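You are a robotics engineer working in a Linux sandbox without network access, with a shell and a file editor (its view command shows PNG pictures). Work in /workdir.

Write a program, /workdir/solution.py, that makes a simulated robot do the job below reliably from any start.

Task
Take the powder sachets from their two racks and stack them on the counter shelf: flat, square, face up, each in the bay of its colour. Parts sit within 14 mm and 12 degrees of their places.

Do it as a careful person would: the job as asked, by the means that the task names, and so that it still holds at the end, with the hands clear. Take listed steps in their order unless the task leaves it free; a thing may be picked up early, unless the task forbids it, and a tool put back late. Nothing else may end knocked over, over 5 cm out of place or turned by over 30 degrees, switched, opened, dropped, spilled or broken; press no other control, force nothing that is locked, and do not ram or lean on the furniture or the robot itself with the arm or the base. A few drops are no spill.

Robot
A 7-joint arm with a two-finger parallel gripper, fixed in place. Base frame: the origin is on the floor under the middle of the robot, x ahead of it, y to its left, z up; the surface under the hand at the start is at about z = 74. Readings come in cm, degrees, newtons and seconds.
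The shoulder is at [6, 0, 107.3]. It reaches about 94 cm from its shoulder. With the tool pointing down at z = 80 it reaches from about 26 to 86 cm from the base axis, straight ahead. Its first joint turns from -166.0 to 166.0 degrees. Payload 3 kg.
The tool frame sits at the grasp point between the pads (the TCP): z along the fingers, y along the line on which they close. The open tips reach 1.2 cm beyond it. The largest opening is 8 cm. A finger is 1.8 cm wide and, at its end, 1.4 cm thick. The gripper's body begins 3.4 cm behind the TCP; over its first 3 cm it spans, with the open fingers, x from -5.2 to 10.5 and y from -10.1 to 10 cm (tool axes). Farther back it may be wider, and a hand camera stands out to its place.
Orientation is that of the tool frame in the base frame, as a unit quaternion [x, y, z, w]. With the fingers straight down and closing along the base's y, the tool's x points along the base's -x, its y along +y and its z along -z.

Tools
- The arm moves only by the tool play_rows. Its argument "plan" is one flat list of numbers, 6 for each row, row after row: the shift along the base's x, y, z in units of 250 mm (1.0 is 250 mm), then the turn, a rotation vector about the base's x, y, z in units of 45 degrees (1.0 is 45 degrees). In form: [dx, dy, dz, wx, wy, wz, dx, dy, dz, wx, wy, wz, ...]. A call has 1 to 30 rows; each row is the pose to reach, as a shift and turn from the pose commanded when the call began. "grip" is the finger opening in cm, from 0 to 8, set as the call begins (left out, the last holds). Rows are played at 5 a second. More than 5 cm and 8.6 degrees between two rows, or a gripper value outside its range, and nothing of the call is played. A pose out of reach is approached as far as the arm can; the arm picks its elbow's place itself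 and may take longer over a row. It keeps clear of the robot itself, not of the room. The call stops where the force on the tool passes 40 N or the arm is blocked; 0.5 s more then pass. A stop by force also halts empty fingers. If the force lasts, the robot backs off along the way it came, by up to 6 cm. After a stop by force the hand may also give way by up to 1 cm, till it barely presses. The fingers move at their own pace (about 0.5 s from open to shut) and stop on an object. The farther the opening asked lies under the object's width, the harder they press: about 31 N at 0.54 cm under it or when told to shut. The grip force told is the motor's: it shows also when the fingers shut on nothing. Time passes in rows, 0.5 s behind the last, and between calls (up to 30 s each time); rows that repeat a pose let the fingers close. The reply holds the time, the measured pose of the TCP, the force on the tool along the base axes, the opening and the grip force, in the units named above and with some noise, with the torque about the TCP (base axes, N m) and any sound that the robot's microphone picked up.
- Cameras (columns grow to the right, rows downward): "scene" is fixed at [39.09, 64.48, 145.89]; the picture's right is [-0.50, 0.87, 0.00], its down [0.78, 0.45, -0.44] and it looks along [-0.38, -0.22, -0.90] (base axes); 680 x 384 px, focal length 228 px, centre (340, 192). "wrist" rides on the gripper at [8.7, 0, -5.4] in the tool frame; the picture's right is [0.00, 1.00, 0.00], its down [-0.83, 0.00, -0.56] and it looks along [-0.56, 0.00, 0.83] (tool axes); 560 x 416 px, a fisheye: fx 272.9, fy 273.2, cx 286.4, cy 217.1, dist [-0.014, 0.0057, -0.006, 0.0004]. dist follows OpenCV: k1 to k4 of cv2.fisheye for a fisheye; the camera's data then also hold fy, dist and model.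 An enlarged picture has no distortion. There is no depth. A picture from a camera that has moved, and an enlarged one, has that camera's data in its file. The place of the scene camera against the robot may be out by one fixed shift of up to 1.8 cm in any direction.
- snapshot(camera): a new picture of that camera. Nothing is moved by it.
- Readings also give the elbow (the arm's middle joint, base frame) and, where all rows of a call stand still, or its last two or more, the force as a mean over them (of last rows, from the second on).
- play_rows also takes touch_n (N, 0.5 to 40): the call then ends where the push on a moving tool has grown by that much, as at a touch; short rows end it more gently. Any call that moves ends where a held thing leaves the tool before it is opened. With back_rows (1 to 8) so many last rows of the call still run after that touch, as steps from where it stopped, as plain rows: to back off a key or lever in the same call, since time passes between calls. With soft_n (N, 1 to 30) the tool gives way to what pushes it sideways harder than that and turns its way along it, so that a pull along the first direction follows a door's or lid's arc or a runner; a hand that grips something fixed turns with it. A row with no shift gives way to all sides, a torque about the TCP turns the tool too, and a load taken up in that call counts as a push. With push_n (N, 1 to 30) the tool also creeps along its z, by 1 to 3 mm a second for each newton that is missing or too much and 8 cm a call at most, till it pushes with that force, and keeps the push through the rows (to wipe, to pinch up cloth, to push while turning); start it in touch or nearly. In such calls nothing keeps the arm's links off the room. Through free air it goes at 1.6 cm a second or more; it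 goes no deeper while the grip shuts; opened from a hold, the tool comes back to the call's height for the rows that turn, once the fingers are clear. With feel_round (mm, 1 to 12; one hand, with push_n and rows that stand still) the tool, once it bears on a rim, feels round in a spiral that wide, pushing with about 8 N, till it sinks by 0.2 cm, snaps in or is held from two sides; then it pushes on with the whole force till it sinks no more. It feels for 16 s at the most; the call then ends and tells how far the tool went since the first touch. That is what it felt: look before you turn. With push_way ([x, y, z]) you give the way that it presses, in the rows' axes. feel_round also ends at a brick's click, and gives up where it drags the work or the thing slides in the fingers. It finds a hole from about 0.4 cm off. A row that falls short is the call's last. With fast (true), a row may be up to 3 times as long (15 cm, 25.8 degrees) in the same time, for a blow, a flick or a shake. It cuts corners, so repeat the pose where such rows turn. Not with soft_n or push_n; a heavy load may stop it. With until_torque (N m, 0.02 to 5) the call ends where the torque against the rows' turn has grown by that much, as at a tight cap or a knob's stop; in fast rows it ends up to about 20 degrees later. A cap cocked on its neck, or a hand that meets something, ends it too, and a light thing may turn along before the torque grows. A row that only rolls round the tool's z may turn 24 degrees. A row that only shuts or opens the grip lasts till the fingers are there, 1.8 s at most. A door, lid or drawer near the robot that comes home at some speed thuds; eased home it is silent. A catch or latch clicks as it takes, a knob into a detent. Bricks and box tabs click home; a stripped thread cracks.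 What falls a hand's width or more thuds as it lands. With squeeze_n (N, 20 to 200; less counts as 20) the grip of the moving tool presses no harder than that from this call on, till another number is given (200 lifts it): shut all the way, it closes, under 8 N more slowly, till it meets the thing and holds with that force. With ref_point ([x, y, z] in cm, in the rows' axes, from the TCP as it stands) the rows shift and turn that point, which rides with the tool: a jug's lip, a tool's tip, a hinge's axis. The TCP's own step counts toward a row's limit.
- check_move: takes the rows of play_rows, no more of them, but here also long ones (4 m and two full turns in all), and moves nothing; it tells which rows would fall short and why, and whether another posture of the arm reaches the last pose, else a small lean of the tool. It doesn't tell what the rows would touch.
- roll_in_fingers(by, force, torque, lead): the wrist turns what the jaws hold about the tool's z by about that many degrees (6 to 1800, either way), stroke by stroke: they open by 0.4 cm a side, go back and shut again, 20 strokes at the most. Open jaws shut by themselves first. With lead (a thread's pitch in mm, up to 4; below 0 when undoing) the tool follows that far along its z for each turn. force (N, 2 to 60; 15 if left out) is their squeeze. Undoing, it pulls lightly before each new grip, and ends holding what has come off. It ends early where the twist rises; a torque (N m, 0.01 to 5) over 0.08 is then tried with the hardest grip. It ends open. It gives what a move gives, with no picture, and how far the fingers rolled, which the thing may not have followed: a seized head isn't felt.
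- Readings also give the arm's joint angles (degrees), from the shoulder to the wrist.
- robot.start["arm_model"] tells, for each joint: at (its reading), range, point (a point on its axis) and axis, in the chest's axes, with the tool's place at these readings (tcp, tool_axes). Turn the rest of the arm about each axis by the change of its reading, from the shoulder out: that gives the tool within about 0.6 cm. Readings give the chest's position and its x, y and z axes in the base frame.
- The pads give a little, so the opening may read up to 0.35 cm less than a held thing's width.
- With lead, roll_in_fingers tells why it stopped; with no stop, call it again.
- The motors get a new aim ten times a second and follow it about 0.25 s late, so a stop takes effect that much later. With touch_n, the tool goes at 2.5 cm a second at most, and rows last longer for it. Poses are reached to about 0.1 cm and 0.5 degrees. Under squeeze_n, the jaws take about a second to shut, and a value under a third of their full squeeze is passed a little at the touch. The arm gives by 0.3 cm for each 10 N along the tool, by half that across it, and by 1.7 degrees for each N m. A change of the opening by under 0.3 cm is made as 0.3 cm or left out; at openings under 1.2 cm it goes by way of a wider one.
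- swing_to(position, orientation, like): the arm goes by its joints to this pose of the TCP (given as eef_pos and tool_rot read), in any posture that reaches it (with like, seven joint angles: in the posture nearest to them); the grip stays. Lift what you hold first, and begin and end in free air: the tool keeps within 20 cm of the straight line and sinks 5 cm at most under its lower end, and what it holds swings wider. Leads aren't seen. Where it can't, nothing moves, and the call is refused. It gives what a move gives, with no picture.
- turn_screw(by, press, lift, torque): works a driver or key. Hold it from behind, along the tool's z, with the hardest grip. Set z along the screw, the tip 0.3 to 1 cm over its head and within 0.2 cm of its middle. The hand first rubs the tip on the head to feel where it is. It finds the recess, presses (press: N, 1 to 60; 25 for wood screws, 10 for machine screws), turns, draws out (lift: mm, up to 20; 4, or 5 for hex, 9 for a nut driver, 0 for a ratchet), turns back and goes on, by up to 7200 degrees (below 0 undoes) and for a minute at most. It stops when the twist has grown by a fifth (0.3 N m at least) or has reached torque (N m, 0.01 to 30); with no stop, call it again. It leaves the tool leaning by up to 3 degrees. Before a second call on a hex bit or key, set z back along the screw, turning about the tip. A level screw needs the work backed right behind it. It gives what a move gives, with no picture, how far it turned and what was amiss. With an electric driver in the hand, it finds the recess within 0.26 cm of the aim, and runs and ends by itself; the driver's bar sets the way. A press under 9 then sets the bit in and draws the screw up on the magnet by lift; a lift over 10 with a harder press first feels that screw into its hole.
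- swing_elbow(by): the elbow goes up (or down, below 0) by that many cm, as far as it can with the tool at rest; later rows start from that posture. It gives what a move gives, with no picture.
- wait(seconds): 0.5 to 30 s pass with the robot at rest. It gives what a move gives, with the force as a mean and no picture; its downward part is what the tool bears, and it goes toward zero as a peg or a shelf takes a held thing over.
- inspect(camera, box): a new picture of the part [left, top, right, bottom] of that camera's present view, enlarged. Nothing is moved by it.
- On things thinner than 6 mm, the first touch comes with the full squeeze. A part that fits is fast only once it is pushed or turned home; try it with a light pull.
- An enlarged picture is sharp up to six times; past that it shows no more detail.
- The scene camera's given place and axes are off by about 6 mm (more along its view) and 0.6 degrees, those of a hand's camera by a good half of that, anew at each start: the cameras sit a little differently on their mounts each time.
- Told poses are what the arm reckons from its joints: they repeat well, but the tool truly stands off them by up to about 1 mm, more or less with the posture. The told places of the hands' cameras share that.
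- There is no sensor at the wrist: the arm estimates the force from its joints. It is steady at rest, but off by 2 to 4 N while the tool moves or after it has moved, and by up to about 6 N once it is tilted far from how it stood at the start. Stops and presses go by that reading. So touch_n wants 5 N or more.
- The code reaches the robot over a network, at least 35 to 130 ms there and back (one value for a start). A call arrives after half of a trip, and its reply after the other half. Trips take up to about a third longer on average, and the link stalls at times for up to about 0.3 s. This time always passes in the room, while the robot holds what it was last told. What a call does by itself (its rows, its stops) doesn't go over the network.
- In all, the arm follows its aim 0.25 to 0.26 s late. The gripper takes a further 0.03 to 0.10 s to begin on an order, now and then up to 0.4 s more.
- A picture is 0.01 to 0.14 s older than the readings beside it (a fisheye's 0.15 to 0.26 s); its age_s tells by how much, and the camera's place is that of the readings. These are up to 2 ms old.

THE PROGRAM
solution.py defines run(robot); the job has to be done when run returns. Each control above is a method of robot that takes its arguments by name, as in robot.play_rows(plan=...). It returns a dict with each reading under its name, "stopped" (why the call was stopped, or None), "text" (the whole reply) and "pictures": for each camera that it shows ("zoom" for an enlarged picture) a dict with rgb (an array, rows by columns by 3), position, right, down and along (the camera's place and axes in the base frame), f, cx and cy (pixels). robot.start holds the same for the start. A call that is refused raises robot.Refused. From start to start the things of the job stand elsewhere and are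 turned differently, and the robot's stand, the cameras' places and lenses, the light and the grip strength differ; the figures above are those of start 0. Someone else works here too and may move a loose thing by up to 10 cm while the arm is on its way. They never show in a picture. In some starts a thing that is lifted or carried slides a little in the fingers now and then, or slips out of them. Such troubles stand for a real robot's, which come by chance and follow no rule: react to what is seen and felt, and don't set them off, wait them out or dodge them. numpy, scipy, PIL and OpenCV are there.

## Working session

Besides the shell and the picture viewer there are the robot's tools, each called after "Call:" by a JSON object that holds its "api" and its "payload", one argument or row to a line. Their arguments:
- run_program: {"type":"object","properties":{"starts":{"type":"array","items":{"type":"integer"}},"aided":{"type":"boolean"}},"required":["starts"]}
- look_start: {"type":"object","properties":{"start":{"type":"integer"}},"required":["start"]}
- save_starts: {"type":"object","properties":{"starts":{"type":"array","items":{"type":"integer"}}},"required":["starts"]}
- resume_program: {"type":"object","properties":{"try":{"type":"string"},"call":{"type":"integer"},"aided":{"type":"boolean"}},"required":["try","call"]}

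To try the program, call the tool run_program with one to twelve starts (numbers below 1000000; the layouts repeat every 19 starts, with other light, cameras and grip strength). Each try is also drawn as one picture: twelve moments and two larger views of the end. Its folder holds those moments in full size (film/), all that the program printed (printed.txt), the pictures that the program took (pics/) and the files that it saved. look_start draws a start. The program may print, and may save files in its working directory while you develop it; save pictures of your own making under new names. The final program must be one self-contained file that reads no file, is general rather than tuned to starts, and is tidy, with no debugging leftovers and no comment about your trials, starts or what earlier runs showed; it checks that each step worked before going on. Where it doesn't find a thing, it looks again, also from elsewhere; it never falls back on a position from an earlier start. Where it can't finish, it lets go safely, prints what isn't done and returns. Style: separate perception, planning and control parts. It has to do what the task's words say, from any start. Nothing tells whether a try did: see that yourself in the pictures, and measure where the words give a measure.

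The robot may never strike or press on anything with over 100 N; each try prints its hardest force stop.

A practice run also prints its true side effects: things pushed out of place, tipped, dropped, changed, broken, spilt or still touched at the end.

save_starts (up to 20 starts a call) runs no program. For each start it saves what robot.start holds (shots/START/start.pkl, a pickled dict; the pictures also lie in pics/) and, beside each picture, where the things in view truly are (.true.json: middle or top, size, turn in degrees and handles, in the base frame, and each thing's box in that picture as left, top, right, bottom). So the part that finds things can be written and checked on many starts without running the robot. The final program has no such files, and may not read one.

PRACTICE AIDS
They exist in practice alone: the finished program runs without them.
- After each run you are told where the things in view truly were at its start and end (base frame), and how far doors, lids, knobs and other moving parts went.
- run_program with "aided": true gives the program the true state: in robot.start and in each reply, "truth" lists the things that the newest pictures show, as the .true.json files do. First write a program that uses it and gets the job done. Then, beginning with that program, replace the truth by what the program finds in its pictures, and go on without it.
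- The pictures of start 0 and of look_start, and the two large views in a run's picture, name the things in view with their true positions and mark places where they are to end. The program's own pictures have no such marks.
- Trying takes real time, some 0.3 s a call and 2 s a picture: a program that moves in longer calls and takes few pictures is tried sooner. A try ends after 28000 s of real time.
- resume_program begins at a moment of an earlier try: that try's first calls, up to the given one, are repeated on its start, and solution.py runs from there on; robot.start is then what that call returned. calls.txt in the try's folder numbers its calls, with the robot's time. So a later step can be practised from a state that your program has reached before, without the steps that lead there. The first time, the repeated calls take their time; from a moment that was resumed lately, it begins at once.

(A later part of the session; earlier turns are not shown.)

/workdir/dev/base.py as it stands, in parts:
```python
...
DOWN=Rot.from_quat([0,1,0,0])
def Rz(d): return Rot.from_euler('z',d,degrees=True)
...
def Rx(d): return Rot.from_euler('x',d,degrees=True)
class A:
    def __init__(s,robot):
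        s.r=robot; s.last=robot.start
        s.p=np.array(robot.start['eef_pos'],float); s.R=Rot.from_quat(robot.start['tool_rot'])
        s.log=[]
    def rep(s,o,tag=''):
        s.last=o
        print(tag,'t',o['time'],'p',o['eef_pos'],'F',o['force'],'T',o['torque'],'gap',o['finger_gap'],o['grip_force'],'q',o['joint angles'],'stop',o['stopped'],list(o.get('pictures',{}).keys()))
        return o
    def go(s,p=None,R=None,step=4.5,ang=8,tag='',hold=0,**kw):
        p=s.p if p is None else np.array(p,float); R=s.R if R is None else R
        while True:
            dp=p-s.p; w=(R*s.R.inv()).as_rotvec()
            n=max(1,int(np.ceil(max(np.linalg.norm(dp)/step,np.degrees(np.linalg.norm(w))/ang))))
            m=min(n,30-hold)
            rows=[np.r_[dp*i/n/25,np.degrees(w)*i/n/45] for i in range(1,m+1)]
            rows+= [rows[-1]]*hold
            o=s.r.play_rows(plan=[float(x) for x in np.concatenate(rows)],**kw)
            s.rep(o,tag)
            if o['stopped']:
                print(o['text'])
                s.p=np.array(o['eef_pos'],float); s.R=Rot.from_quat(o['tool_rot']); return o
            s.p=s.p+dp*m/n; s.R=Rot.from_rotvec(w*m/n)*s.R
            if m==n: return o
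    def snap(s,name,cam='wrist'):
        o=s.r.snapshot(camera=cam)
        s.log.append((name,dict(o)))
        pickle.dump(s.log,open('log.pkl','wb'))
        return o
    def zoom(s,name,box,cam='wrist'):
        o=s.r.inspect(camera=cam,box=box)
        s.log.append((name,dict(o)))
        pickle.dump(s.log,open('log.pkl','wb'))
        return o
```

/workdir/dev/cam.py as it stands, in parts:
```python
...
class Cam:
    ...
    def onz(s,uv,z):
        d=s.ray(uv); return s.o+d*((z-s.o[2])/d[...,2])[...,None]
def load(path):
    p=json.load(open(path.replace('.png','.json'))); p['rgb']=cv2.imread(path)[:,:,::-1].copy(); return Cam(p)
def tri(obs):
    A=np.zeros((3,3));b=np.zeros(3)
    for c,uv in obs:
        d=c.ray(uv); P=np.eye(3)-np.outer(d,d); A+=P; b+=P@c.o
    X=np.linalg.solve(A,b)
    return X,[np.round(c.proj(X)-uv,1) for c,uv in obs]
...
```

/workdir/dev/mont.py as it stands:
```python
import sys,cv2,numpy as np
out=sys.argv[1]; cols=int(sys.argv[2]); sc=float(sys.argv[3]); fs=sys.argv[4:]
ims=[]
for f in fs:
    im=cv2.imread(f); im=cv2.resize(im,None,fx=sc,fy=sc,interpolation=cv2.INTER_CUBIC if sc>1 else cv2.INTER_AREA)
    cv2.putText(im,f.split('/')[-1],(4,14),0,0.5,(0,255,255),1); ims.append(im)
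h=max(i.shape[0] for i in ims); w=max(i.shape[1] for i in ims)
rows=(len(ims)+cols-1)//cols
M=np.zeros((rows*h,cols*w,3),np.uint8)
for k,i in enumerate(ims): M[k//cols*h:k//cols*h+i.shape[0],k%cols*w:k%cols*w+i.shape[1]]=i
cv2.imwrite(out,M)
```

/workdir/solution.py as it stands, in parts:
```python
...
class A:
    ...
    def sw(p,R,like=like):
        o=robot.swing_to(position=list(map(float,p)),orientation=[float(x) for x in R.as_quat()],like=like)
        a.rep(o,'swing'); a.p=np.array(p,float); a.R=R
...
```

View /tmp/a.png

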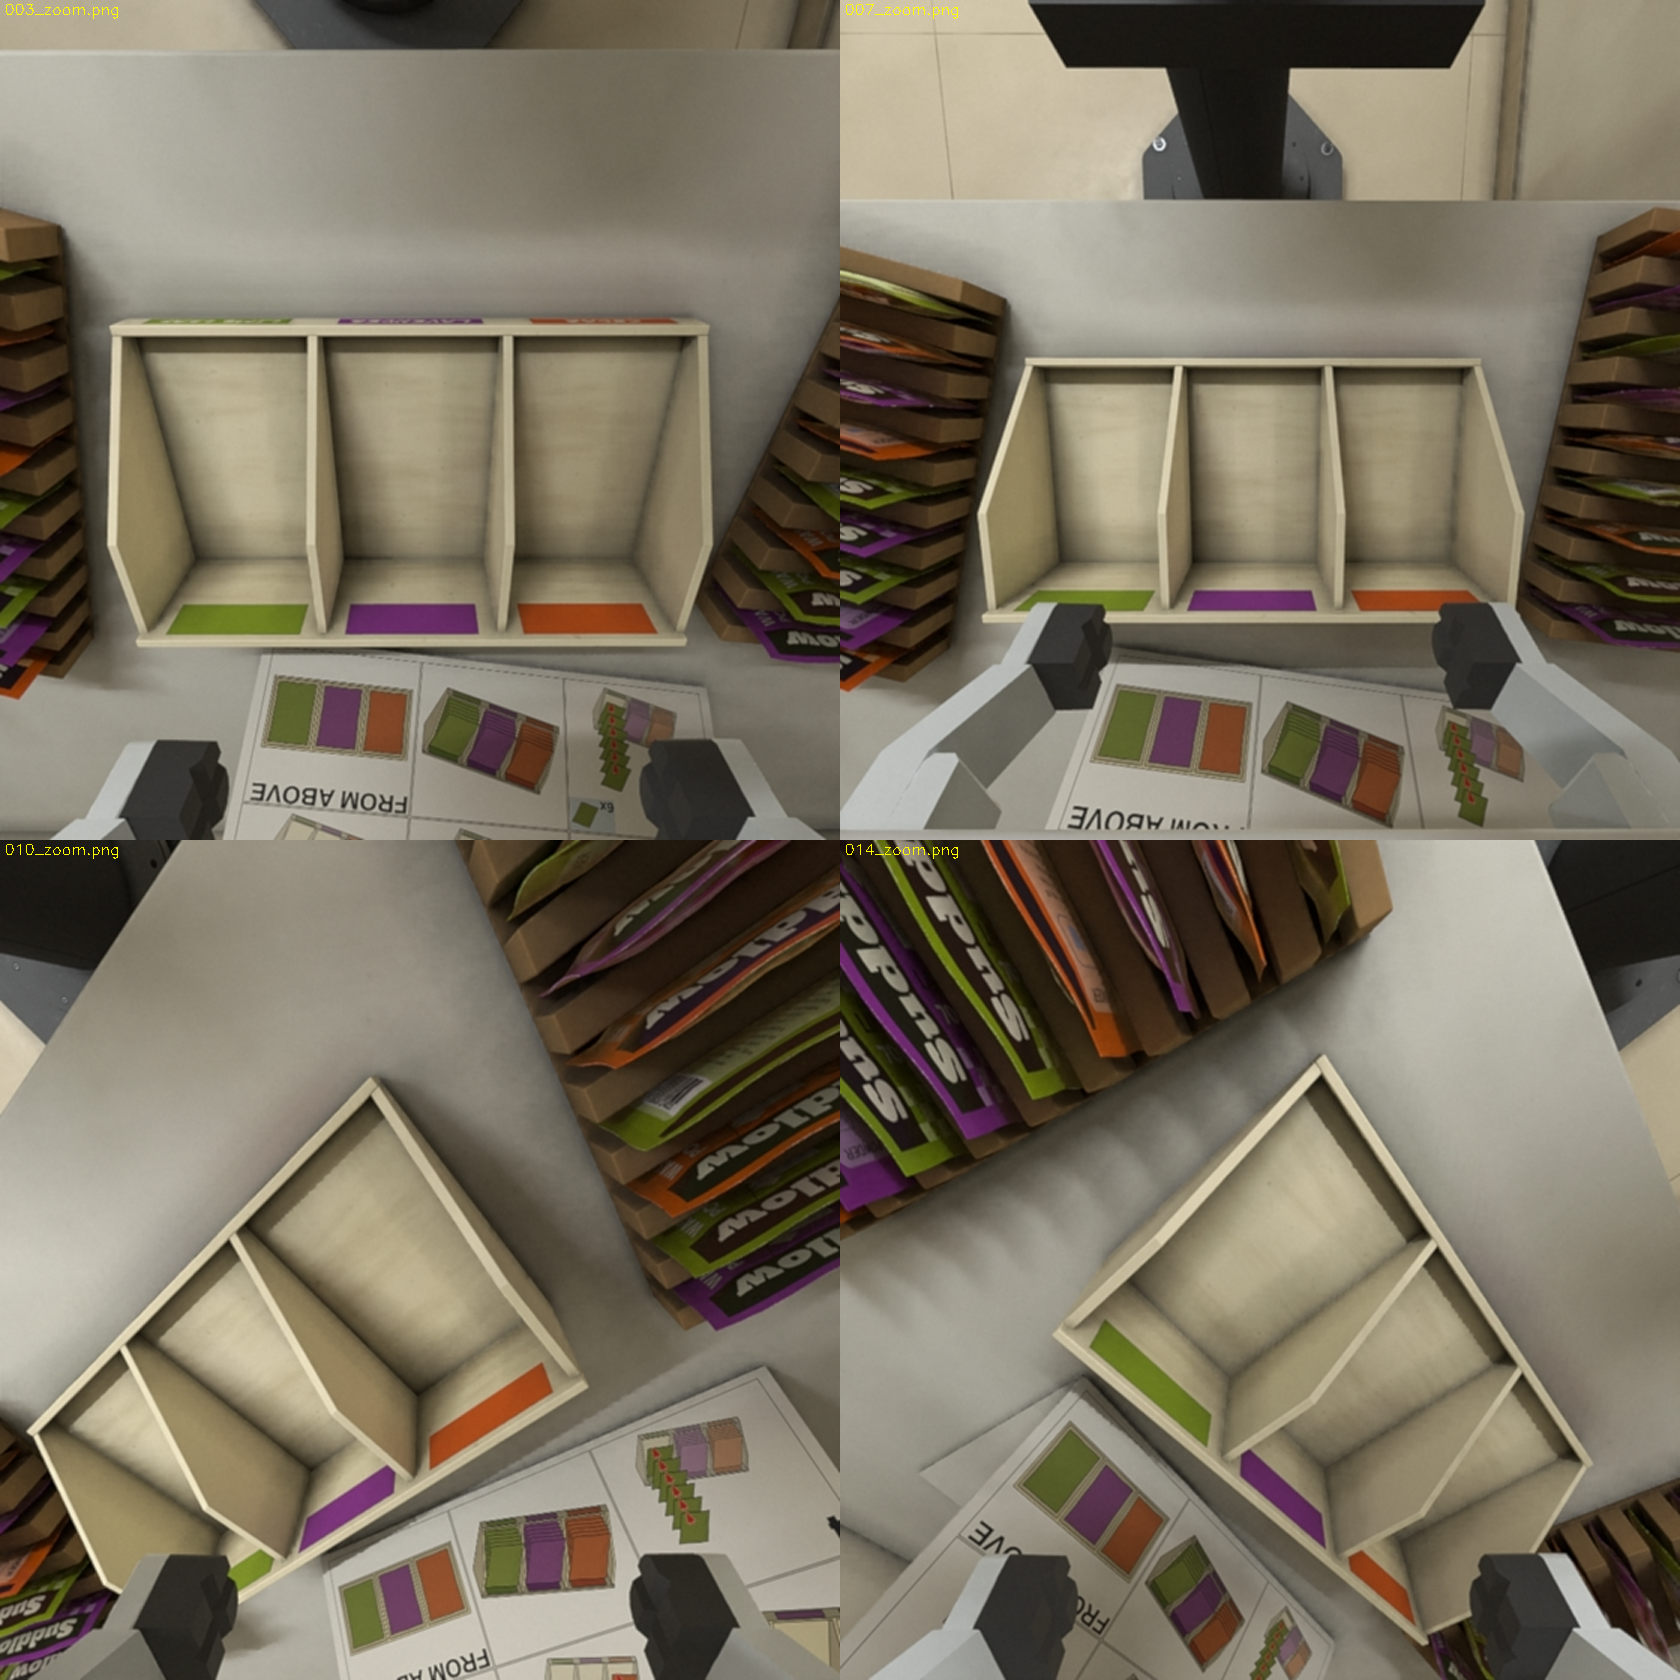

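View /tmp/b.png

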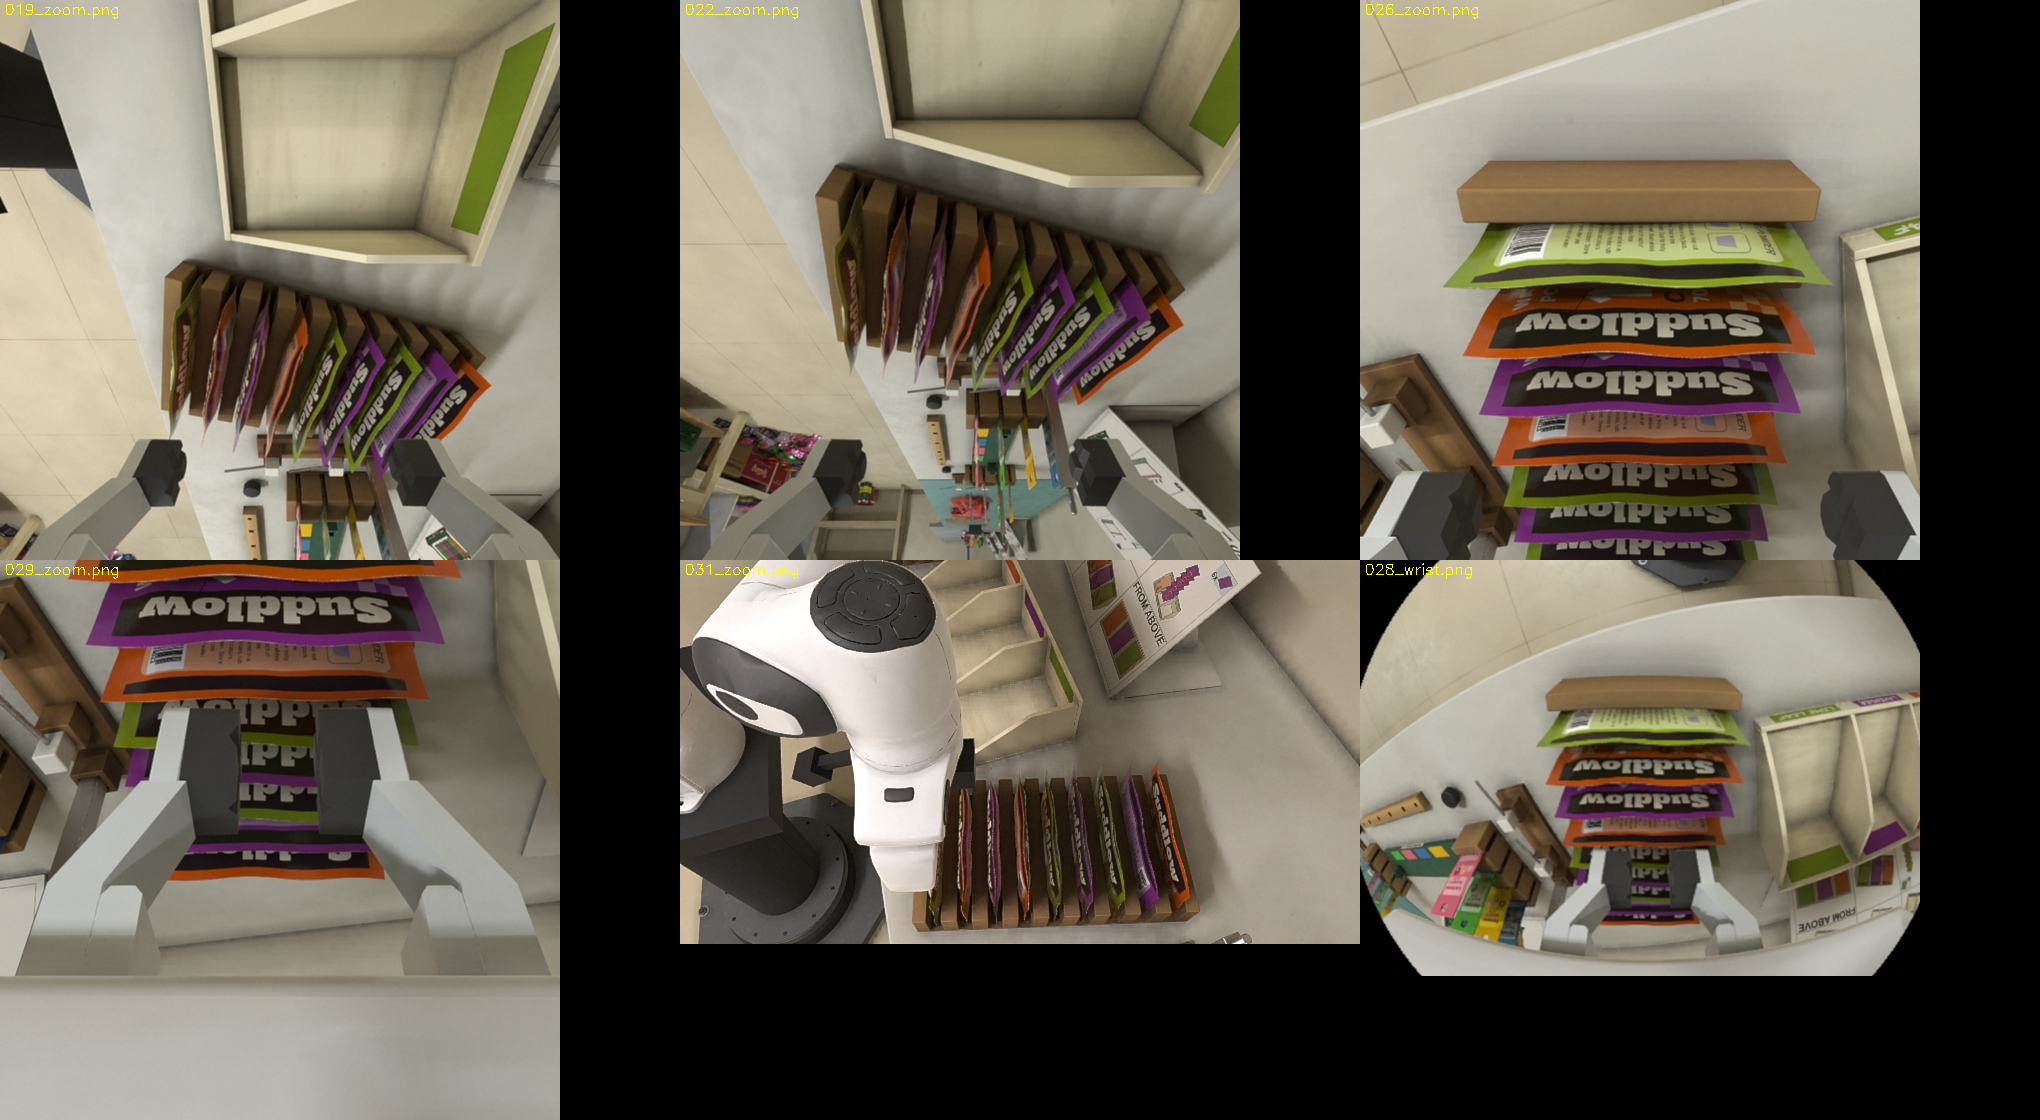

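```bash
cd /workdir; cat > /tmp/t.py <<'E'
import sys; sys.path.insert(0,'dev')
from cam import *
np.set_printoptions(precision=2,suppress=True)
P='runs/004_start4/pics/'
C=[load(P+n+'_zoom.png') for n in ('003','007','010','014')]
def u(i,x,y): return (C[i],np.array([(x-840*(i%2)+.5)/1.5-.5,(y-840*(i//2)+.5)/1.5-.5]))
pts={
'front outer top green':[u(0,110,326),u(1,1026,358),u(2,27,1432),u(3,1323,1055)],
'front outer top orange':[u(0,710,325),u(1,1481,358),u(2,375,1077),u(3,1592,1463)],
'back outer top green':[u(0,137,646),u(1,982,622),u(3,1053,1334)],
'back outer top orange':[u(0,686,645),u(2,587,1386)],
'knee green outer':[u(0,108,545),u(1,978,513)],
'knee orange outer':[u(0,713,545),u(1,1524,513)],
'knee div1':[u(0,311,546),u(1,1161,514),u(2,204,1507),u(3,1311,1400)],
'knee div2':[u(0,510,546),u(1,1342,514),u(2,335,1412),u(3,1421,1517)],
'div1 front':[u(0,312,337),u(1,1179,367),u(2,125,1350),u(3,1433,1244)],
'div2 front':[u(0,508,337),u(1,1328,367),u(2,235,1236),u(3,1517,1373)],
'div1 back':[u(0,320,632),u(2,282,1559),u(3,1229,1457)],
'div2 back':[u(0,504,632),u(2,408,1478),u(3,1343,1552)],
'floor back green':[u(0,194,559),u(1,1058,560),u(3,1142,1284)],
'floor back orange':[u(0,634,559),u(1,1456,561),u(2,530,1330)],
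'floor back orange2':[u(2,419,1395),u(3,1401,1510)],
'lab green bl':[u(0,184,604),u(1,1030,590),u(3,1105,1320)],
'lab green br':[u(0,308,604),u(1,1146,590),u(3,1211,1415)],
'lab green tl':[u(0,166,634),u(3,1088,1345)],
'lab green tr':[u(0,304,634),u(1,1153,611),u(3,1209,1443)],
'lab purple bl':[u(0,349,604),u(1,1194,590),u(2,307,1521)],
'lab purple br':[u(0,475,604),u(1,1311,590),u(2,390,1466),u(3,1322,1514)],
'lab purple tl':[u(0,346,634),u(1,1188,611),u(2,301,1551),u(3,1241,1472)],
'lab purple tr':[u(0,479,634),u(1,1317,611),u(2,395,1490),u(3,1323,1548)],
'lab orange bl':[u(0,517,603),u(1,1353,590),u(2,430,1438)],
'lab orange br':[u(0,641,603),u(2,543,1363)],
'lab orange tl':[u(0,521,633),u(1,1352,611),u(2,429,1469)],
'lab orange tr':[u(0,658,633),u(2,553,1391)],
}
for k,o in pts.items():
    X,r=tri(o); print(k,X,np.abs(r).max())
print(C[0].onz(u(0,400,50)[1],74),C[1].onz(u(1,1300,200)[1],74))
E
python3 /tmp/t.py; python3 dev/mont.py /tmp/b.png 2 1.5 runs/004_start4/pics/{019,022,026,029}_zoom.png
```

```text
front outer top green [ 42.79 -13.99  76.26] 1.5
front outer top orange [42.74 22.54 76.03] 3.1
back outer top green [ 60.9  -13.97  84.7 ] 0.9
back outer top orange [60.85 22.42 84.9 ] 0.4
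knee green outer [ 53.34 -13.54  84.57] 0.1
knee orange outer [53.28 22.07 84.68] 0.6
knee div1 [53.61 -1.78 83.96] 1.5
knee div2 [53.63 10.28 84.09] 1.3
div1 front [43.48 -1.77 76.38] 2.2
div2 front [43.47 10.25 76.32] 1.5
div1 back [60.2  -1.75 84.  ] 2.2
div2 back [60.12 10.26 83.96] 3.9
floor back green [ 58.66 -11.9   77.71] 2.4
floor back orange [59.15 20.91 77.73] 5.3
floor back orange2 [56.77 13.2  80.21] 7.8
lab green bl [ 60.14 -12.21  81.18] 3.1
lab green br [60.11 -3.46 81.22] 3.3
lab green tl [ 60.59 -12.28  83.86] 0.9
lab green tr [60.72 -2.93 83.4 ] 2.7
lab purple bl [60.39 -0.22 80.97] 1.7
lab purple br [60.15  8.53 81.28] 3.0
lab purple tl [60.55 -0.18 83.81] 2.2
lab purple tr [60.58  8.77 83.86] 1.0
lab orange bl [60.3  11.81 80.99] 1.5
lab orange br [60.53 20.68 80.75] 1.0
lab orange tl [60.68 11.47 83.71] 2.0
lab orange tr [60.42 20.71 84.19] 0.4
[30.1   3.86 74.  ] [30.05  7.96 74.  ]
```

View /tmp/b.png

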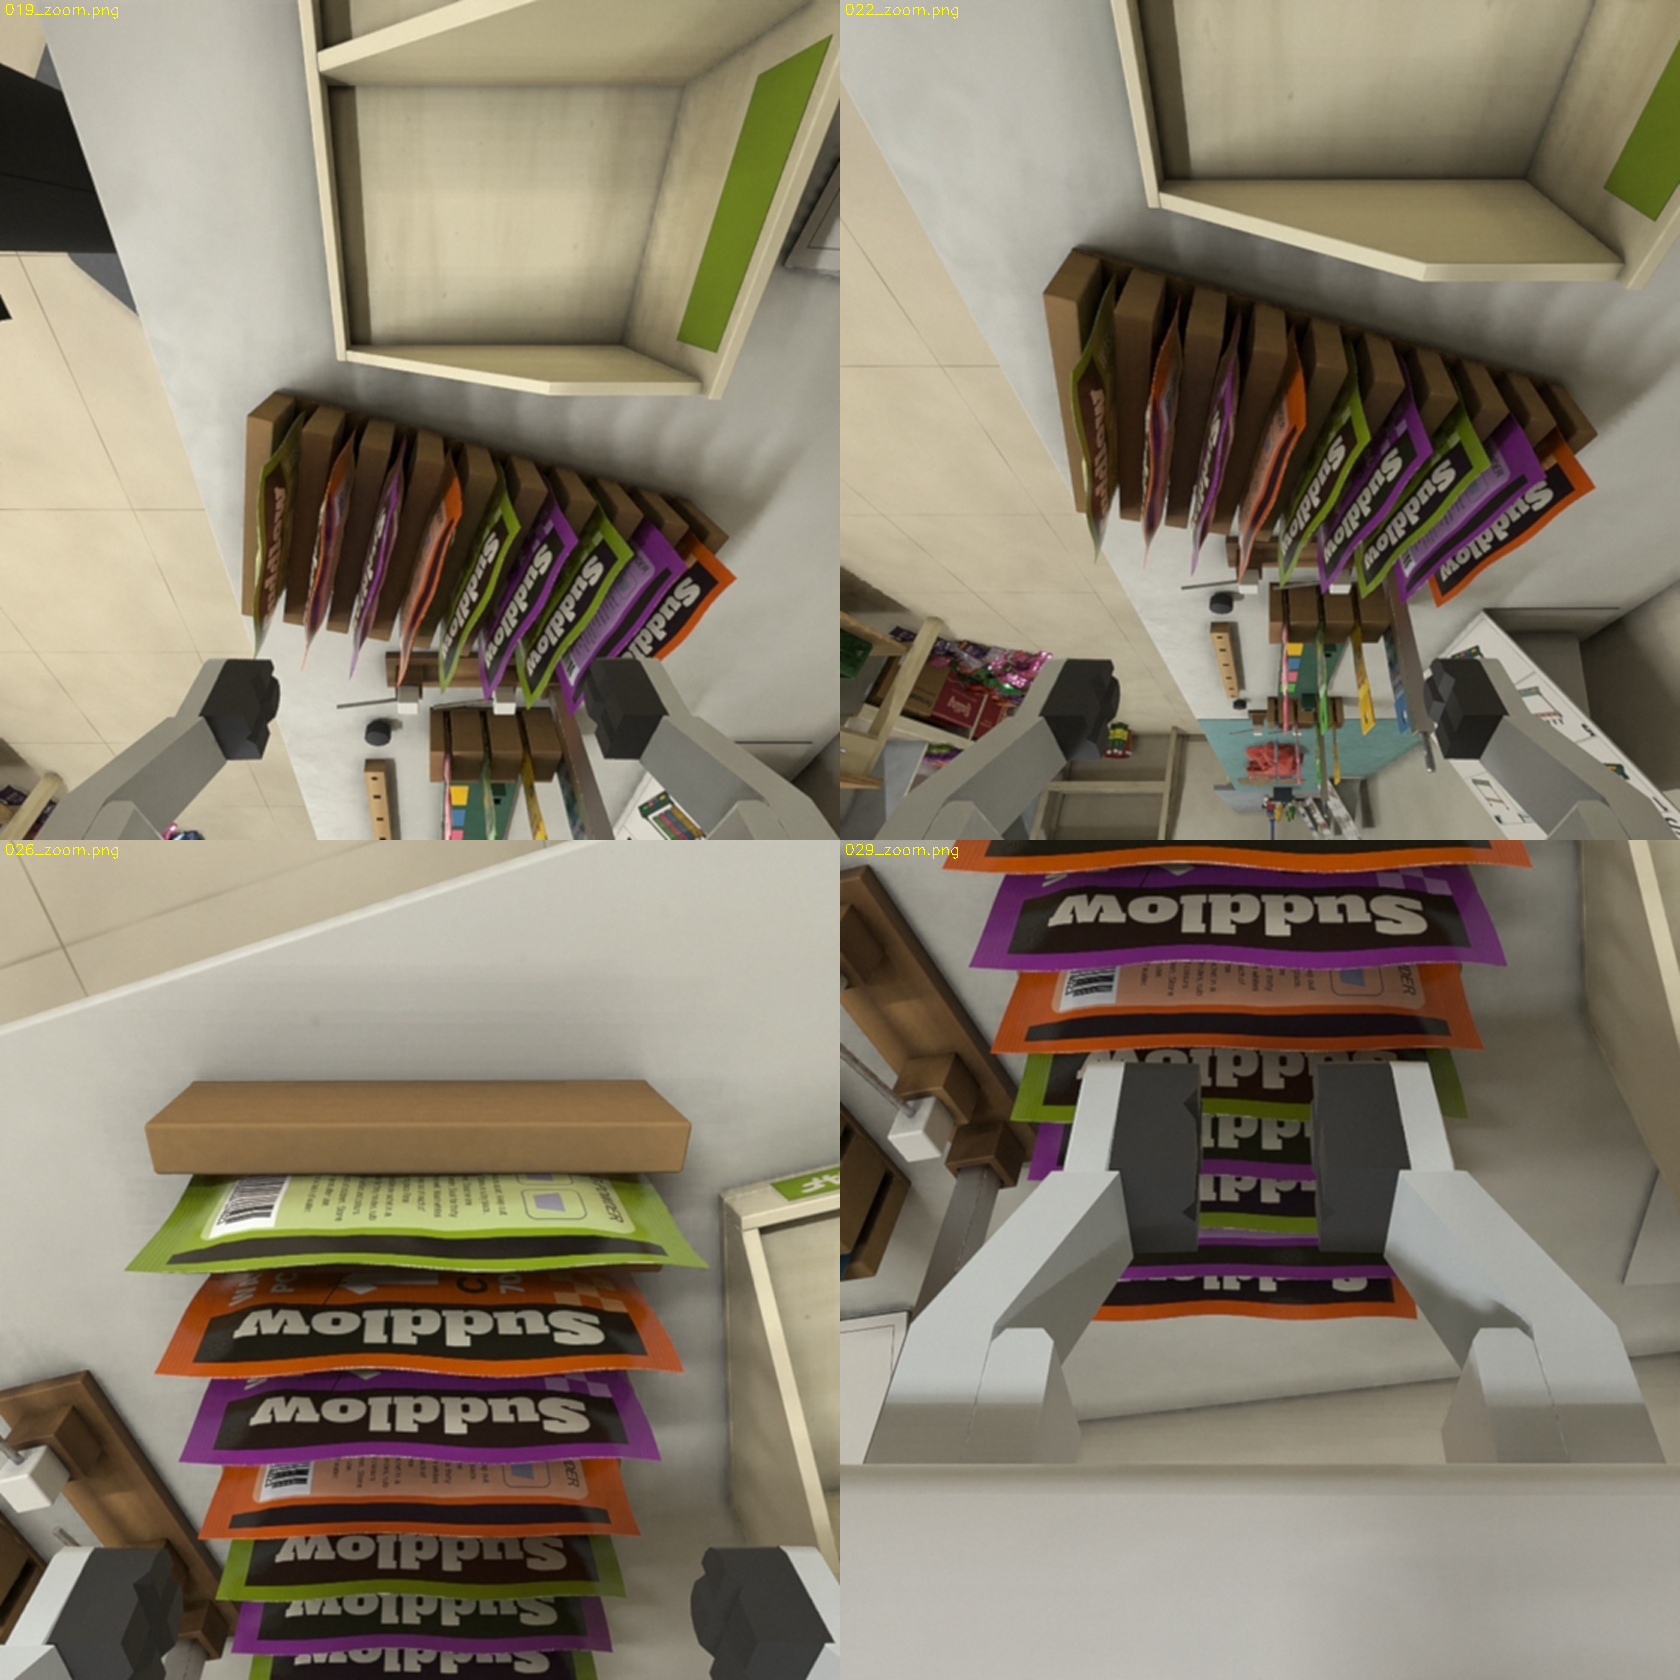

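```bash
cd /workdir; cat > dev/kin.py <<'E'
import numpy as np
from scipy.spatial.transform import Rotation as Rot
class Kin:
    def __init__(s,start):
        m=start['arm_model']
        s.at=np.array(m['at']); s.rng=np.array(m['range']); s.pt=np.array(m['point'],float); s.ax=np.array(m['axis'],float)
        s.ax/=np.linalg.norm(s.ax,axis=1,keepdims=True)
        s.tcp=np.array(m['tcp'],float); s.T=np.array(m['tool_axes'],float).T
        s.o=np.array(start['chest position'],float)
        s.K=[np.array([[0,-a[2],a[1]],[a[2],0,-a[0]],[-a[1],a[0],0]]) for a in s.ax]; s.K2=[k@k for k in s.K]
    def fk(s,q):
        R=np.eye(3); t=s.o.copy(); P=[];A=[]
        for i,d in enumerate(np.radians(q-s.at)):
            P.append(R@s.pt[i]+t); A.append(R@s.ax[i])
            Ri=np.eye(3)+np.sin(d)*s.K[i]+(1-np.cos(d))*s.K2[i]
            t=t+R@(s.pt[i]-Ri@s.pt[i]); R=R@Ri
        return R@s.tcp+t,R@s.T,np.array(P),np.array(A)
    def ik(s,p,R,q0,qn=None,it=60,margin=4):
        q=np.array(q0,float); lo=s.rng[:,0]+margin; hi=s.rng[:,1]-margin
        for k in range(it):
            x,M,P,A=s.fk(q)
            e=np.r_[(p-x)/30,Rot.from_matrix(R@M.T).as_rotvec()]
            J=np.vstack([np.cross(A,x-P).T/30,A.T])
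            free=np.ones(7,bool)
            for _ in range(3):
                Jf=J*free
                Ji=Jf.T@np.linalg.inv(Jf@Jf.T+1e-3*np.eye(6))
                dq=np.degrees(Ji@e)
                if qn is not None and k<it-15: dq+=0.3*((np.eye(7)-Ji@Jf)@((qn-q)*free))
                b=((q<=lo)&(dq<0))|((q>=hi)&(dq>0))
                if not (b&free).any(): break
                free&=~b
            q=np.clip(q+dq*min(1,20/(np.abs(dq).max()+1e-9)),lo,hi)
        return q,np.linalg.norm(e)*30
E
cat > /tmp/t.py <<'E'
import sys; sys.path.insert(0,'dev')
from kin import *; from base import *
import json
np.set_printoptions(precision=0,suppress=True,linewidth=200)
st=pickle.load(open('shots/4/start.pkl','rb')); K=Kin(st)
print(K.fk(np.array([-85.0, -25.9, 68.1, 147.9, 8.4, 36.0, 65.7]))[0].round(2).tolist(), [47.99, -17.97, 98.05])
for s in (4,12,9,5,6,11,3):
    t=json.load(open(f'shots/{s}/pics/000_scene.true.json'))['things']
    c=np.array([x['centre'] for x in t])
    for g in (c[:9],c[9:]):
        d=g[-1]-g[0]; d/=np.linalg.norm(d); psi=np.degrees(np.arctan2(d[1],d[0]))
        for k in (0,8):
            out=[]
            for sg in (90,-90):
                R=(Rz(psi+sg)*DOWN).as_matrix()
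                p=g[0]+d*3.5*k+R[:,0]*5.5; p[2]=82.5
                rad=np.degrees(np.arctan2(p[1],p[0]-6))
                best=None
                for wrap in (0,-360):
                    q7=rad-psi-sg+wrap
                    if q7<-260: continue
                    for q3 in (0,-40,40):
                        qn=np.array([rad,20,0,110,0,50,q7]); q0=qn.copy(); q0[0]-=q3; q0[2]+=q3; q0[6]=np.clip(q7,-200,110)
                        q,e=K.ik(p,R,q0,qn)
                        cost=e*100+abs(q[2])
                        if best is None or cost<best[0]: best=(cost,q,e)
                out.append(f'{best[1]} e={best[2]:.1f} elbow {K.fk(best[1])[2][3]}')
            print(s,k,*out)
E
python3 /tmp/t.py
```

```text
[47.95, -18.01, 98.02] [47.99, -17.97, 98.05]
4 0 [ 50.  13.   0. 146.   0.  21. -33.] e=0.0 elbow [ 16.  12. 136.] [  53.   24.    3.  127.   -2.   29. -205.] e=0.0 elbow [ 18.  17. 133.]
4 8 [ 29.  37.  -0. 104.  -0.  39. -54.] e=0.0 elbow [ 28.  12. 128.] [ 62.  55. -35.  82.  35.  55. 115.] e=0.0 elbow [ 24.  24. 120.]
4 0 [ -45.   11.    0.  150.    0.   19. -121.] e=0.0 elbow [ 16. -10. 137.] [-31.   6.   0. 158.   0.  16.  74.] e=0.0 elbow [ 16.  -6. 138.]
4 8 [ -33.   42.   -0.   94.    0.   44. -109.] e=0.0 elbow [ 29. -15. 125.] [-24.  38.  -0. 102.  -0.  40.  81.] e=0.0 elbow [ 30. -11. 127.]
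12 0 [ 57.  16.   0. 141.   0.  23. -20.] e=0.0 elbow [ 15.  14. 135.] [  60.   28.   -0.  120.    0.   32. -197.] e=0.0 elbow [ 17.  19. 131.]
12 8 [ 32.  34.  -0. 108.  -0.  37. -45.] e=0.0 elbow [ 27.  13. 129.] [  18.   51.   26.   84.  -26.   51. -205.] e=0.0 elbow [ 33.  12. 122.]
12 0 [ -46.    7.   -0.  156.    0.   17. -134.] e=0.0 elbow [ 14.  -9. 138.] [-32.  -0.   0. 168.   0.  12.  59.] e=0.0 elbow [ 13.  -4. 139.]
12 8 [ -28.   34.   -0.  109.    0.   37. -116.] e=0.0 elbow [ 28. -12. 129.] [-19.  29.   0. 118.  -0.  33.  73.] e=0.0 elbow [ 27.  -7. 131.]
9 0 [ 82.  31.  -0. 115.   0.  34. -57.] e=0.0 elbow [  9.  23. 130.] [113.  44. -27.  97.  26.  45. 115.] e=0.0 elbow [ -1.  26. 125.]
9 8 [ 72.  76.  -0.  32.   0.  71. -68.] e=5.1 elbow [ 16.  31. 107.] [ 80.  76.  -5.  31.   6.  71. 115.] e=9.8 elbow [ 13.  32. 107.]
9 0 [  15.   27.   -0.  121.    0.   31. -109.] e=0.0 elbow [ 27.   6. 132.] [ 26.  24.   0. 127.   0.  29.  82.] e=0.0 elbow [ 24.   9. 133.]
9 8 [  21.   75.   -0.   32.    0.   72. -103.] e=4.3 elbow [ 36.  12. 107.] [29. 75. -0. 33.  0. 72. 85.] e=2.7 elbow [ 35.  16. 107.]
5 0 [ 72.  31.  -0. 115.   0.  34. -65.] e=0.0 elbow [ 13.  22. 130.] [ 95.  39. -15. 101.  15.  41. 115.] e=0.0 elbow [  6.  26. 127.]
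5 8 [ 64.  76.  -0.  32.   0.  71. -73.] e=6.1 elbow [ 20.  29. 107.] [ 71.  77.  -0.  30.   0.  71. 114.] e=9.7 elbow [ 17.  31. 107.]
5 0 [   9.   27.   -0.  121.    0.   32. -129.] e=0.0 elbow [ 28.   4. 132.] [ 19.  20.   0. 134.   0.  26.  61.] e=0.0 elbow [ 24.   6. 134.]
5 8 [  22.   71.   -0.   40.    0.   68. -116.] e=0.9 elbow [ 36.  12. 110.] [29. 60. -0. 62.  0. 59. 71.] e=0.0 elbow [ 33.  15. 116.]
6 0 [ 73.   8.   0. 155.   0.  17. -64.] e=0.0 elbow [ 10.  12. 137.] [114.  17. -26. 143.  19.  23. 115.] e=0.0 elbow [  3.  16. 135.]
6 8 [ 62.  40.  -0.  99.   0.  42. -74.] e=0.0 elbow [ 18.  23. 126.] [ 71.  46.  -0.  88.  -0.  47. 114.] e=0.0 elbow [ 15.  27. 123.]
6 0 [ -11.   25.   -0.  126.    0.   30. -141.] e=0.0 elbow [ 26.  -4. 133.] [ -2.  16.   0. 142.   0.  23.  48.] e=0.0 elbow [ 22.  -1. 135.]
6 8 [   6.   57.   -0.   66.    0.   57. -124.] e=0.0 elbow [ 37.   3. 117.] [13. 46. -0. 87. -0. 47. 63.] e=0.0 elbow [ 34.   6. 123.]
11 0 [ 62.  16.   0. 140.   0.  23. -64.] e=0.0 elbow [ 14.  15. 135.] [ 93.  25. -19. 128.  16.  29. 115.] e=0.0 elbow [  8.  20. 133.]
11 8 [ 53.  53.  -0.  74.   0.  53. -73.] e=0.0 elbow [ 24.  24. 120.] [ 60.  63.  -0.  55.   0.  62. 114.] e=0.0 elbow [ 22.  28. 114.]
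11 0 [  -8.   45.   -0.   89.    0.   46. -155.] e=0.0 elbow [ 34.  -4. 124.] [ -4.  31.   0. 115.  -0.  34.  29.] e=0.0 elbow [ 29.  -2. 130.]
11 8 [   9.   76.   -0.   32.    0.   71. -138.] e=5.5 elbow [ 38.   5. 107.] [14. 62. -0. 57.  0. 61. 47.] e=0.0 elbow [ 37.   8. 115.]
3 0 [ 86.  16.   0. 141.   0.  23. -64.] e=0.0 elbow [  7.  17. 135.] [117.  24. -19. 129.  16.  29. 115.] e=0.0 elbow [ -1.  19. 133.]
3 8 [ 76.  52.  -0.  75.   0.  52. -74.] e=0.0 elbow [ 13.  29. 120.] [ 84.  62.  -0.  57.   0.  61. 114.] e=0.0 elbow [  9.  32. 115.]
3 0 [  -1.   15.    0.  143.    0.   22. -139.] e=0.0 elbow [ 22.  -0. 136.] [ 10.   7.   0. 157.   0.  16.  52.] e=0.0 elbow [ 18.   2. 138.]
3 8 [  17.   42.   -0.   94.    0.   44. -121.] e=0.0 elbow [ 32.   8. 125.] [ 26.  35.  -0. 107.  -0.  38.  68.] e=0.0 elbow [ 28.  11. 128.]
```

```bash
cd /workdir; python3 - <<'E'
s=open('dev/base.py').read()
s=s.replace("""        print(tag,'t',o['time'],'p',o['eef_pos'],'F',o['force'],'T',o['torque'],'gap',o['finger_gap'],o['grip_force'],'q',o['joint angles'],'stop',o['stopped'],list(o.get('pictures',{}).keys()))""",
"""        ex=[l for l in o['text'].split('\\n') if l.split(':')[0] not in ('time','eef_pos','tool_rot','force','torque','finger_gap','grip_force','joint angles','elbow','chest position','chest axes',"joints allow a turn about the tool's z of")]
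        P(tag,o['time'],o['eef_pos'],'F',o['force'],'g',o['finger_gap'],o['grip_force'],'q',[round(x) for x in o['joint angles']],o['stopped'] or '',*ex)""")
s=s.replace("                print(o['text'])\n","")
s=s.replace("class A:","""def P(*a):
    with open('out.txt','a') as f: print(*a,file=f)
class A:""")
s+='''    def sw(s,p,R,q7,q3=0,tag='swing'):
        p=np.array(p,float); rad=np.degrees(np.arctan2(p[1],p[0]-6))
        qn=np.array([rad,20,0,110,0,50,rad+q7]); q0=qn.copy(); q0[0]-=q3; q0[2]+=q3
        q,e=s.K.ik(p,R.as_matrix(),q0,qn)
        o=s.r.swing_to(position=list(map(float,p)),orientation=[float(x) for x in R.as_quat()],like=[float(x) for x in q])
        s.rep(o,tag); s.p=p; s.R=R; return o
    def truth(s,o,near):
        for t in o.get('truth',[]):
            if np.linalg.norm(np.array(t['centre'][:2])-near[:2])<22: P('   T',t['centre'],t['yaw'],t.get('tilt'),t.get('foot_top_z'))
'''
s=s.replace("s.log=[]","s.log=[]; s.K=Kin(robot.start) if 'arm_model' in robot.start else None")
open('dev/base.py','w').write(s)
E
cat > dev/e3.py <<'E'
def run(robot):
    a=A(robot)
    psi=-14.9; ax=np.array([np.cos(np.radians(psi)),np.sin(np.radians(psi)),0]); lf=np.array([-ax[1],ax[0],0])
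    c0=np.array([37.6,-25.3,84.1]); Z=np.array([0,0,1.])
    R=Rz(psi+90)*DOWN
    c=c0+3.5*4*ax
    a.sw(c+Z*14,R,-psi-90)
    a.go(c+Z*3,grip=2.2)
    for u,d in ((0,0),(0,0.75),(0,1.5),(0,2.2),(4,1.5),(6.5,1.5),(7.5,0)):
        a.go(c+Z*3+lf*u,grip=2.2)
        a.go(c-Z*d+lf*u,step=1,touch_n=8,tag=f'down {u} {d}')
        a.go(grip=0,hold=4,tag='shut')
        if (u,d)==(0,1.5):
            a.snap('held'); a.zoom('h',[130,130,440,416]); a.zoom('s',[280,250,480,384],'scene')
        a.go(grip=2.2,hold=3,tag='open')
        a.go(c+Z*3+lf*u)
    a.go(c+Z*3)
    a.go(c-Z*1.5,step=1,touch_n=8)
    a.go(grip=0,hold=4,tag='shut')
    a.go(c+Z*15,step=2,tag='lift')
    o=a.snap('lifted'); a.truth(o,c); a.zoom('h',[130,60,440,416]);o=a.snap('s','scene'); a.zoom('s',[280,200,480,384],'scene')
    # green bay, lean left; face normal +tool y points right
    al=14
    R=Rx(-al)*Rz(180)*DOWN
    foot=np.array([51.8,-7.75-5.7+1.0,74.6])
    up=-R.as_matrix()[:,2]
    a.sw(foot+up*8.1+Z*15,R,-180)
    a.go(foot+up*8.1+Z*1.5+[0,.4,0],step=2,tag='in')
    o=a.snap('in'); a.zoom('s',[260,150,420,290],'scene')
    a.go(foot+up*8.1+Z*0.2,step=.3,touch_n=6,tag='touch')
    a.go(grip=3,hold=4,tag='open')
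    o=a.snap('o'); a.truth(o,foot); a.zoom('s',[260,150,420,290],'scene')
    a.go(a.p+[0,3,-1],Rz(180)*DOWN,step=1,ang=4,tag='lower')
    o=a.snap('o'); a.truth(o,foot); a.zoom('s',[260,150,420,290],'scene')
    a.go(a.p+[0,0,10],step=2,tag='up')
    o=a.snap('o'); a.truth(o,foot); a.zoom('s',[260,150,420,290],'scene')
E
cat dev/kin.py dev/base.py dev/e3.py > solution.py
```

```text
(no output)
```

Call:
{"api": "run_program", "payload": {
  "starts": [4],
  "aided": true
}}

```text
start 4: the program ran to its end; ended at 74 s after 62 calls; force stops 0; side effects: none; picture: runs/005_start4/film.png
truly, at the start (base frame, cm): washing powder sachet middle [35.9, 40.2, 79.3], turned -90.0 degrees; washing powder sachet middle [39.4, 39.7, 79.3], turned -90.0 degrees; washing powder sachet middle [42.8, 39.3, 79.3], turned -90.0 degrees; washing powder sachet middle [46.3, 38.9, 79.3], turned -90.0 degrees; washing powder sachet middle [49.8, 38.5, 79.3], turned -90.0 degrees; washing powder sachet middle [53.3, 38.0, 79.3], turned -90.0 degrees; washing powder sachet middle [56.7, 37.6, 79.3], turned -90.0 degrees; washing powder sachet middle [60.2, 37.2, 79.3], turned -90.0 degrees; washing powder sachet middle [63.7, 36.7, 79.3], turned -90.0 degrees; washing powder sachet middle [37.6, -25.3, 79.3], turned 0.0 degrees; washing powder sachet middle [41.0, -26.2, 79.3], turned 0.0 degrees; washing powder sachet middle [44.4, -27.1, 79.3], turned 0.0 degrees; washing powder sachet middle [47.7, -28.0, 79.3], turned 0.0 degrees; washing powder sachet middle [51.1, -28.9, 79.3], turned 0.0 degrees; washing powder sachet middle [54.5, -29.8, 79.3], turned 0.0 degrees; washing powder sachet middle [57.9, -30.7, 79.3], turned 0.0 degrees
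truly, at the end (base frame, cm): washing powder sachet middle [35.9, 40.2, 79.3], turned -90.0 degrees; washing powder sachet middle [39.4, 39.7, 79.3], turned -90.0 degrees; washing powder sachet middle [42.8, 39.3, 79.3], turned -90.0 degrees; washing powder sachet middle [46.3, 38.9, 79.3], turned -90.0 degrees; washing powder sachet middle [49.8, 38.5, 79.3], turned -90.0 degrees; washing powder sachet middle [53.3, 38.0, 79.3], turned -90.0 degrees; washing powder sachet middle [63.7, 36.7, 79.3], turned -90.0 degrees; washing powder sachet middle [37.6, -25.3, 79.3], turned 62.0 degrees; washing powder sachet middle [41.0, -26.2, 79.3], turned 62.0 degrees; washing powder sachet middle [44.4, -27.1, 79.3], turned 62.0 degrees; washing powder sachet middle [47.8, -28.0, 79.3], turned 80.0 degrees; washing powder sachet middle [51.8, -8.5, 75.5], turned -90.0 degrees; washing powder sachet middle [54.5, -29.8, 79.3], turned 80.0 degrees; washing powder sachet middle [57.9, -30.7, 79.3], turned 62.0 degrees; washing powder sachet middle [61.3, -31.6, 79.3], turned 62.0 degrees; washing powder sachet middle [64.7, -32.5, 79.3], turned 62.0 degrees
```

```bash
cd /workdir; R=runs/005_start4; grep -v '79.3\] -90' $R/out.txt | grep -v '79.3\]' | cut -c1-190 | grep -v '^ [0-9]' ; python3 dev/mont.py /tmp/a.png 3 0.9 $R/pics/*zoom.png $(ls $R/pics/*wrist.png | tail -4)
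```

```text
swing 4.7 [51.16, -28.92, 98.07] F [-0.8, -0.5, 0.9] g 8.0 0.0 q [-25, 4, -8, 127, 1, 48, -108] 
down 0 0 8.3 [51.11, -28.93, 84.12] F [-0.8, -1.2, 1.5] g 2.23 0.0 q [-26, 20, -6, 130, 5, 30, -111] 
shut 10.1 [51.1, -28.93, 84.12] F [-0.9, -1.1, 1.5] g 0.93 23.0 q [-26, 20, -6, 130, 5, 30, -111]  mean force: [-0.91, -0.98, 1.47]
open 11.6 [51.1, -28.93, 84.12] F [-0.6, -1.1, 1.6] g 2.23 0.1 q [-26, 20, -6, 130, 5, 30, -111]  mean force: [-0.85, -1.05, 1.43]
down 0 0.75 15.2 [51.14, -28.9, 83.34] F [0.5, -0.6, 3.1] g 2.23 0.1 q [-26, 21, -6, 130, 5, 29, -111] 
shut 16.9 [51.13, -28.9, 83.35] F [0.4, -0.7, 3.3] g 1.22 22.2 q [-26, 21, -6, 130, 5, 29, -111]  mean force: [0.56, -0.69, 3.29]
open 18.5 [51.13, -28.9, 83.35] F [0.9, -0.9, 3.1] g 2.2 0.1 q [-26, 21, -6, 130, 5, 29, -111]  mean force: [0.62, -0.68, 3.15]
down 0 1.5 22.4 [51.14, -28.9, 82.63] F [-0.1, 0.2, 1.0] g 2.2 0.0 q [-27, 22, -6, 130, 5, 28, -111] 
shut 24.2 [51.14, -28.9, 82.63] F [-0.3, 0.4, 1.2] g 1.25 23.1 q [-27, 22, -6, 130, 5, 28, -111]  mean force: [-0.32, 0.37, 0.99]
open 25.9 [51.14, -28.89, 82.64] F [-0.1, 0.2, 0.9] g 2.23 0.0 q [-27, 22, -6, 130, 5, 28, -111]  mean force: [-0.17, 0.31, 0.85]
down 0 2.2 30.0 [51.13, -28.89, 81.92] F [1.3, -1.9, 2.3] g 2.23 0.1 q [-27, 23, -5, 130, 5, 27, -111] 
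shut 31.8 [51.12, -28.88, 81.91] F [0.6, -1.9, 1.9] g 1.25 23.2 q [-27, 23, -5, 130, 5, 27, -111]  mean force: [0.74, -1.72, 2.0]
open 33.3 [51.13, -28.88, 81.92] F [1.0, -1.7, 2.0] g 2.26 0.0 q [-27, 23, -5, 130, 5, 27, -111]  mean force: [0.91, -1.83, 1.96]
down 4 1.5 37.5 [52.19, -25.06, 82.64] F [-0.7, -1.0, 1.9] g 2.26 0.1 q [-24, 21, -4, 132, 3, 27, -106] 
shut 39.5 [52.19, -25.06, 82.65] F [-0.5, -1.0, 2.5] g 1.25 22.7 q [-24, 21, -4, 132, 3, 27, -106]  mean force: [-0.6, -1.06, 2.24]
open 40.8 [52.19, -25.06, 82.65] F [-0.7, -1.1, 1.9] g 2.23 0.1 q [-24, 21, -4, 132, 3, 27, -106]  mean force: [-0.68, -1.02, 2.03]
down 6.5 1.5 44.6 [52.79, -22.63, 82.63] F [-0.1, -0.5, 0.1] g 2.23 0.0 q [-23, 20, -3, 133, 3, 26, -103] 
shut 46.4 [52.79, -22.63, 82.63] F [-0.1, -0.6, 0.1] g 1.22 23.3 q [-23, 20, -3, 133, 3, 26, -103]  mean force: [-0.09, -0.59, 0.15]
open 47.9 [52.79, -22.63, 82.63] F [-0.2, -0.5, 0.1] g 2.2 0.1 q [-23, 20, -3, 133, 3, 26, -103]  mean force: [-0.02, -0.6, 0.14]
down 7.5 0 51.1 [53.08, -21.61, 84.11] F [-0.1, -0.1, 1.9] g 2.2 0.1 q [-22, 18, -3, 134, 2, 28, -101] 
shut 52.9 [53.08, -21.61, 84.11] F [-0.3, 0.0, 1.9] g 0.61 22.8 q [-22, 18, -3, 134, 2, 28, -101]  mean force: [-0.25, -0.08, 1.89]
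open 54.4 [53.08, -21.61, 84.11] F [-0.5, -0.1, 1.9] g 2.2 0.0 q [-22, 18, -3, 134, 2, 28, -101]  mean force: [-0.34, 0.0, 1.86]
shut 60.3 [51.14, -28.94, 82.59] F [0.9, -1.0, 3.5] g 1.25 23.4 q [-26, 22, -6, 130, 5, 28, -111]  mean force: [0.91, -0.99, 3.68]
lift 62.7 [51.1, -28.82, 99.05] F [1.2, -0.8, -0.1] g 1.25 23.3 q [-25, 3, -8, 127, 1, 50, -108] 
   T [51.1, -28.8, 95.8] 164.0 90 [91.0, 100.6]
swing 65.2 [51.82, -10.47, 97.47] F [1.6, -2.0, 1.7] g 1.25 23.4 q [-13, -6, 3, 142, -19, 43, -175] 
in 67.2 [51.85, -10.13, 83.98] F [1.1, 1.2, 2.0] g 1.25 23.2 q [-13, 13, 1, 143, -34, 25, -161] 
touch 68.8 [51.8, -10.45, 82.8] F [-5.0, -4.5, 14.9] g 1.25 23.0 q [-13, 15, 0, 143, -36, 24, -160] 
open 70.5 [51.73, -10.48, 82.73] F [0.5, 0.6, 3.7] g 3.04 0.1 q [-13, 15, 0, 143, -36, 24, -160]  mean force: [0.38, 0.23, 3.99]
   T [51.7, -10.8, 79.5] -90.0 70 [74.7, 84.2]
   T [51.7, 4.0, 79.5] -90.0 0 [74.0, 85.0]
   T [51.1, -28.9, 76.7] -105.0 0 [74.0, 79.5]
lower 72.0 [51.83, -7.46, 81.69] F [1.7, 0.2, 3.2] g 3.07 0.4 q [-25, 16, 14, 144, -11, 21, -182] 
   T [51.8, -9.7, 78.2] -90.0 39 [74.6, 81.8]
   T [51.7, 4.0, 79.5] -90.0 0 [74.0, 85.0]
   T [51.1, -28.9, 76.7] -105.0 0 [74.0, 79.5]
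up 73.7 [51.79, -7.46, 91.66] F [0.8, -1.1, 1.3] g 3.04 0.1 q [-27, 1, 18, 144, 0, 36, -189] 
   T [51.8, -8.5, 75.5] -90.0 0 [74.8, 76.2]
```

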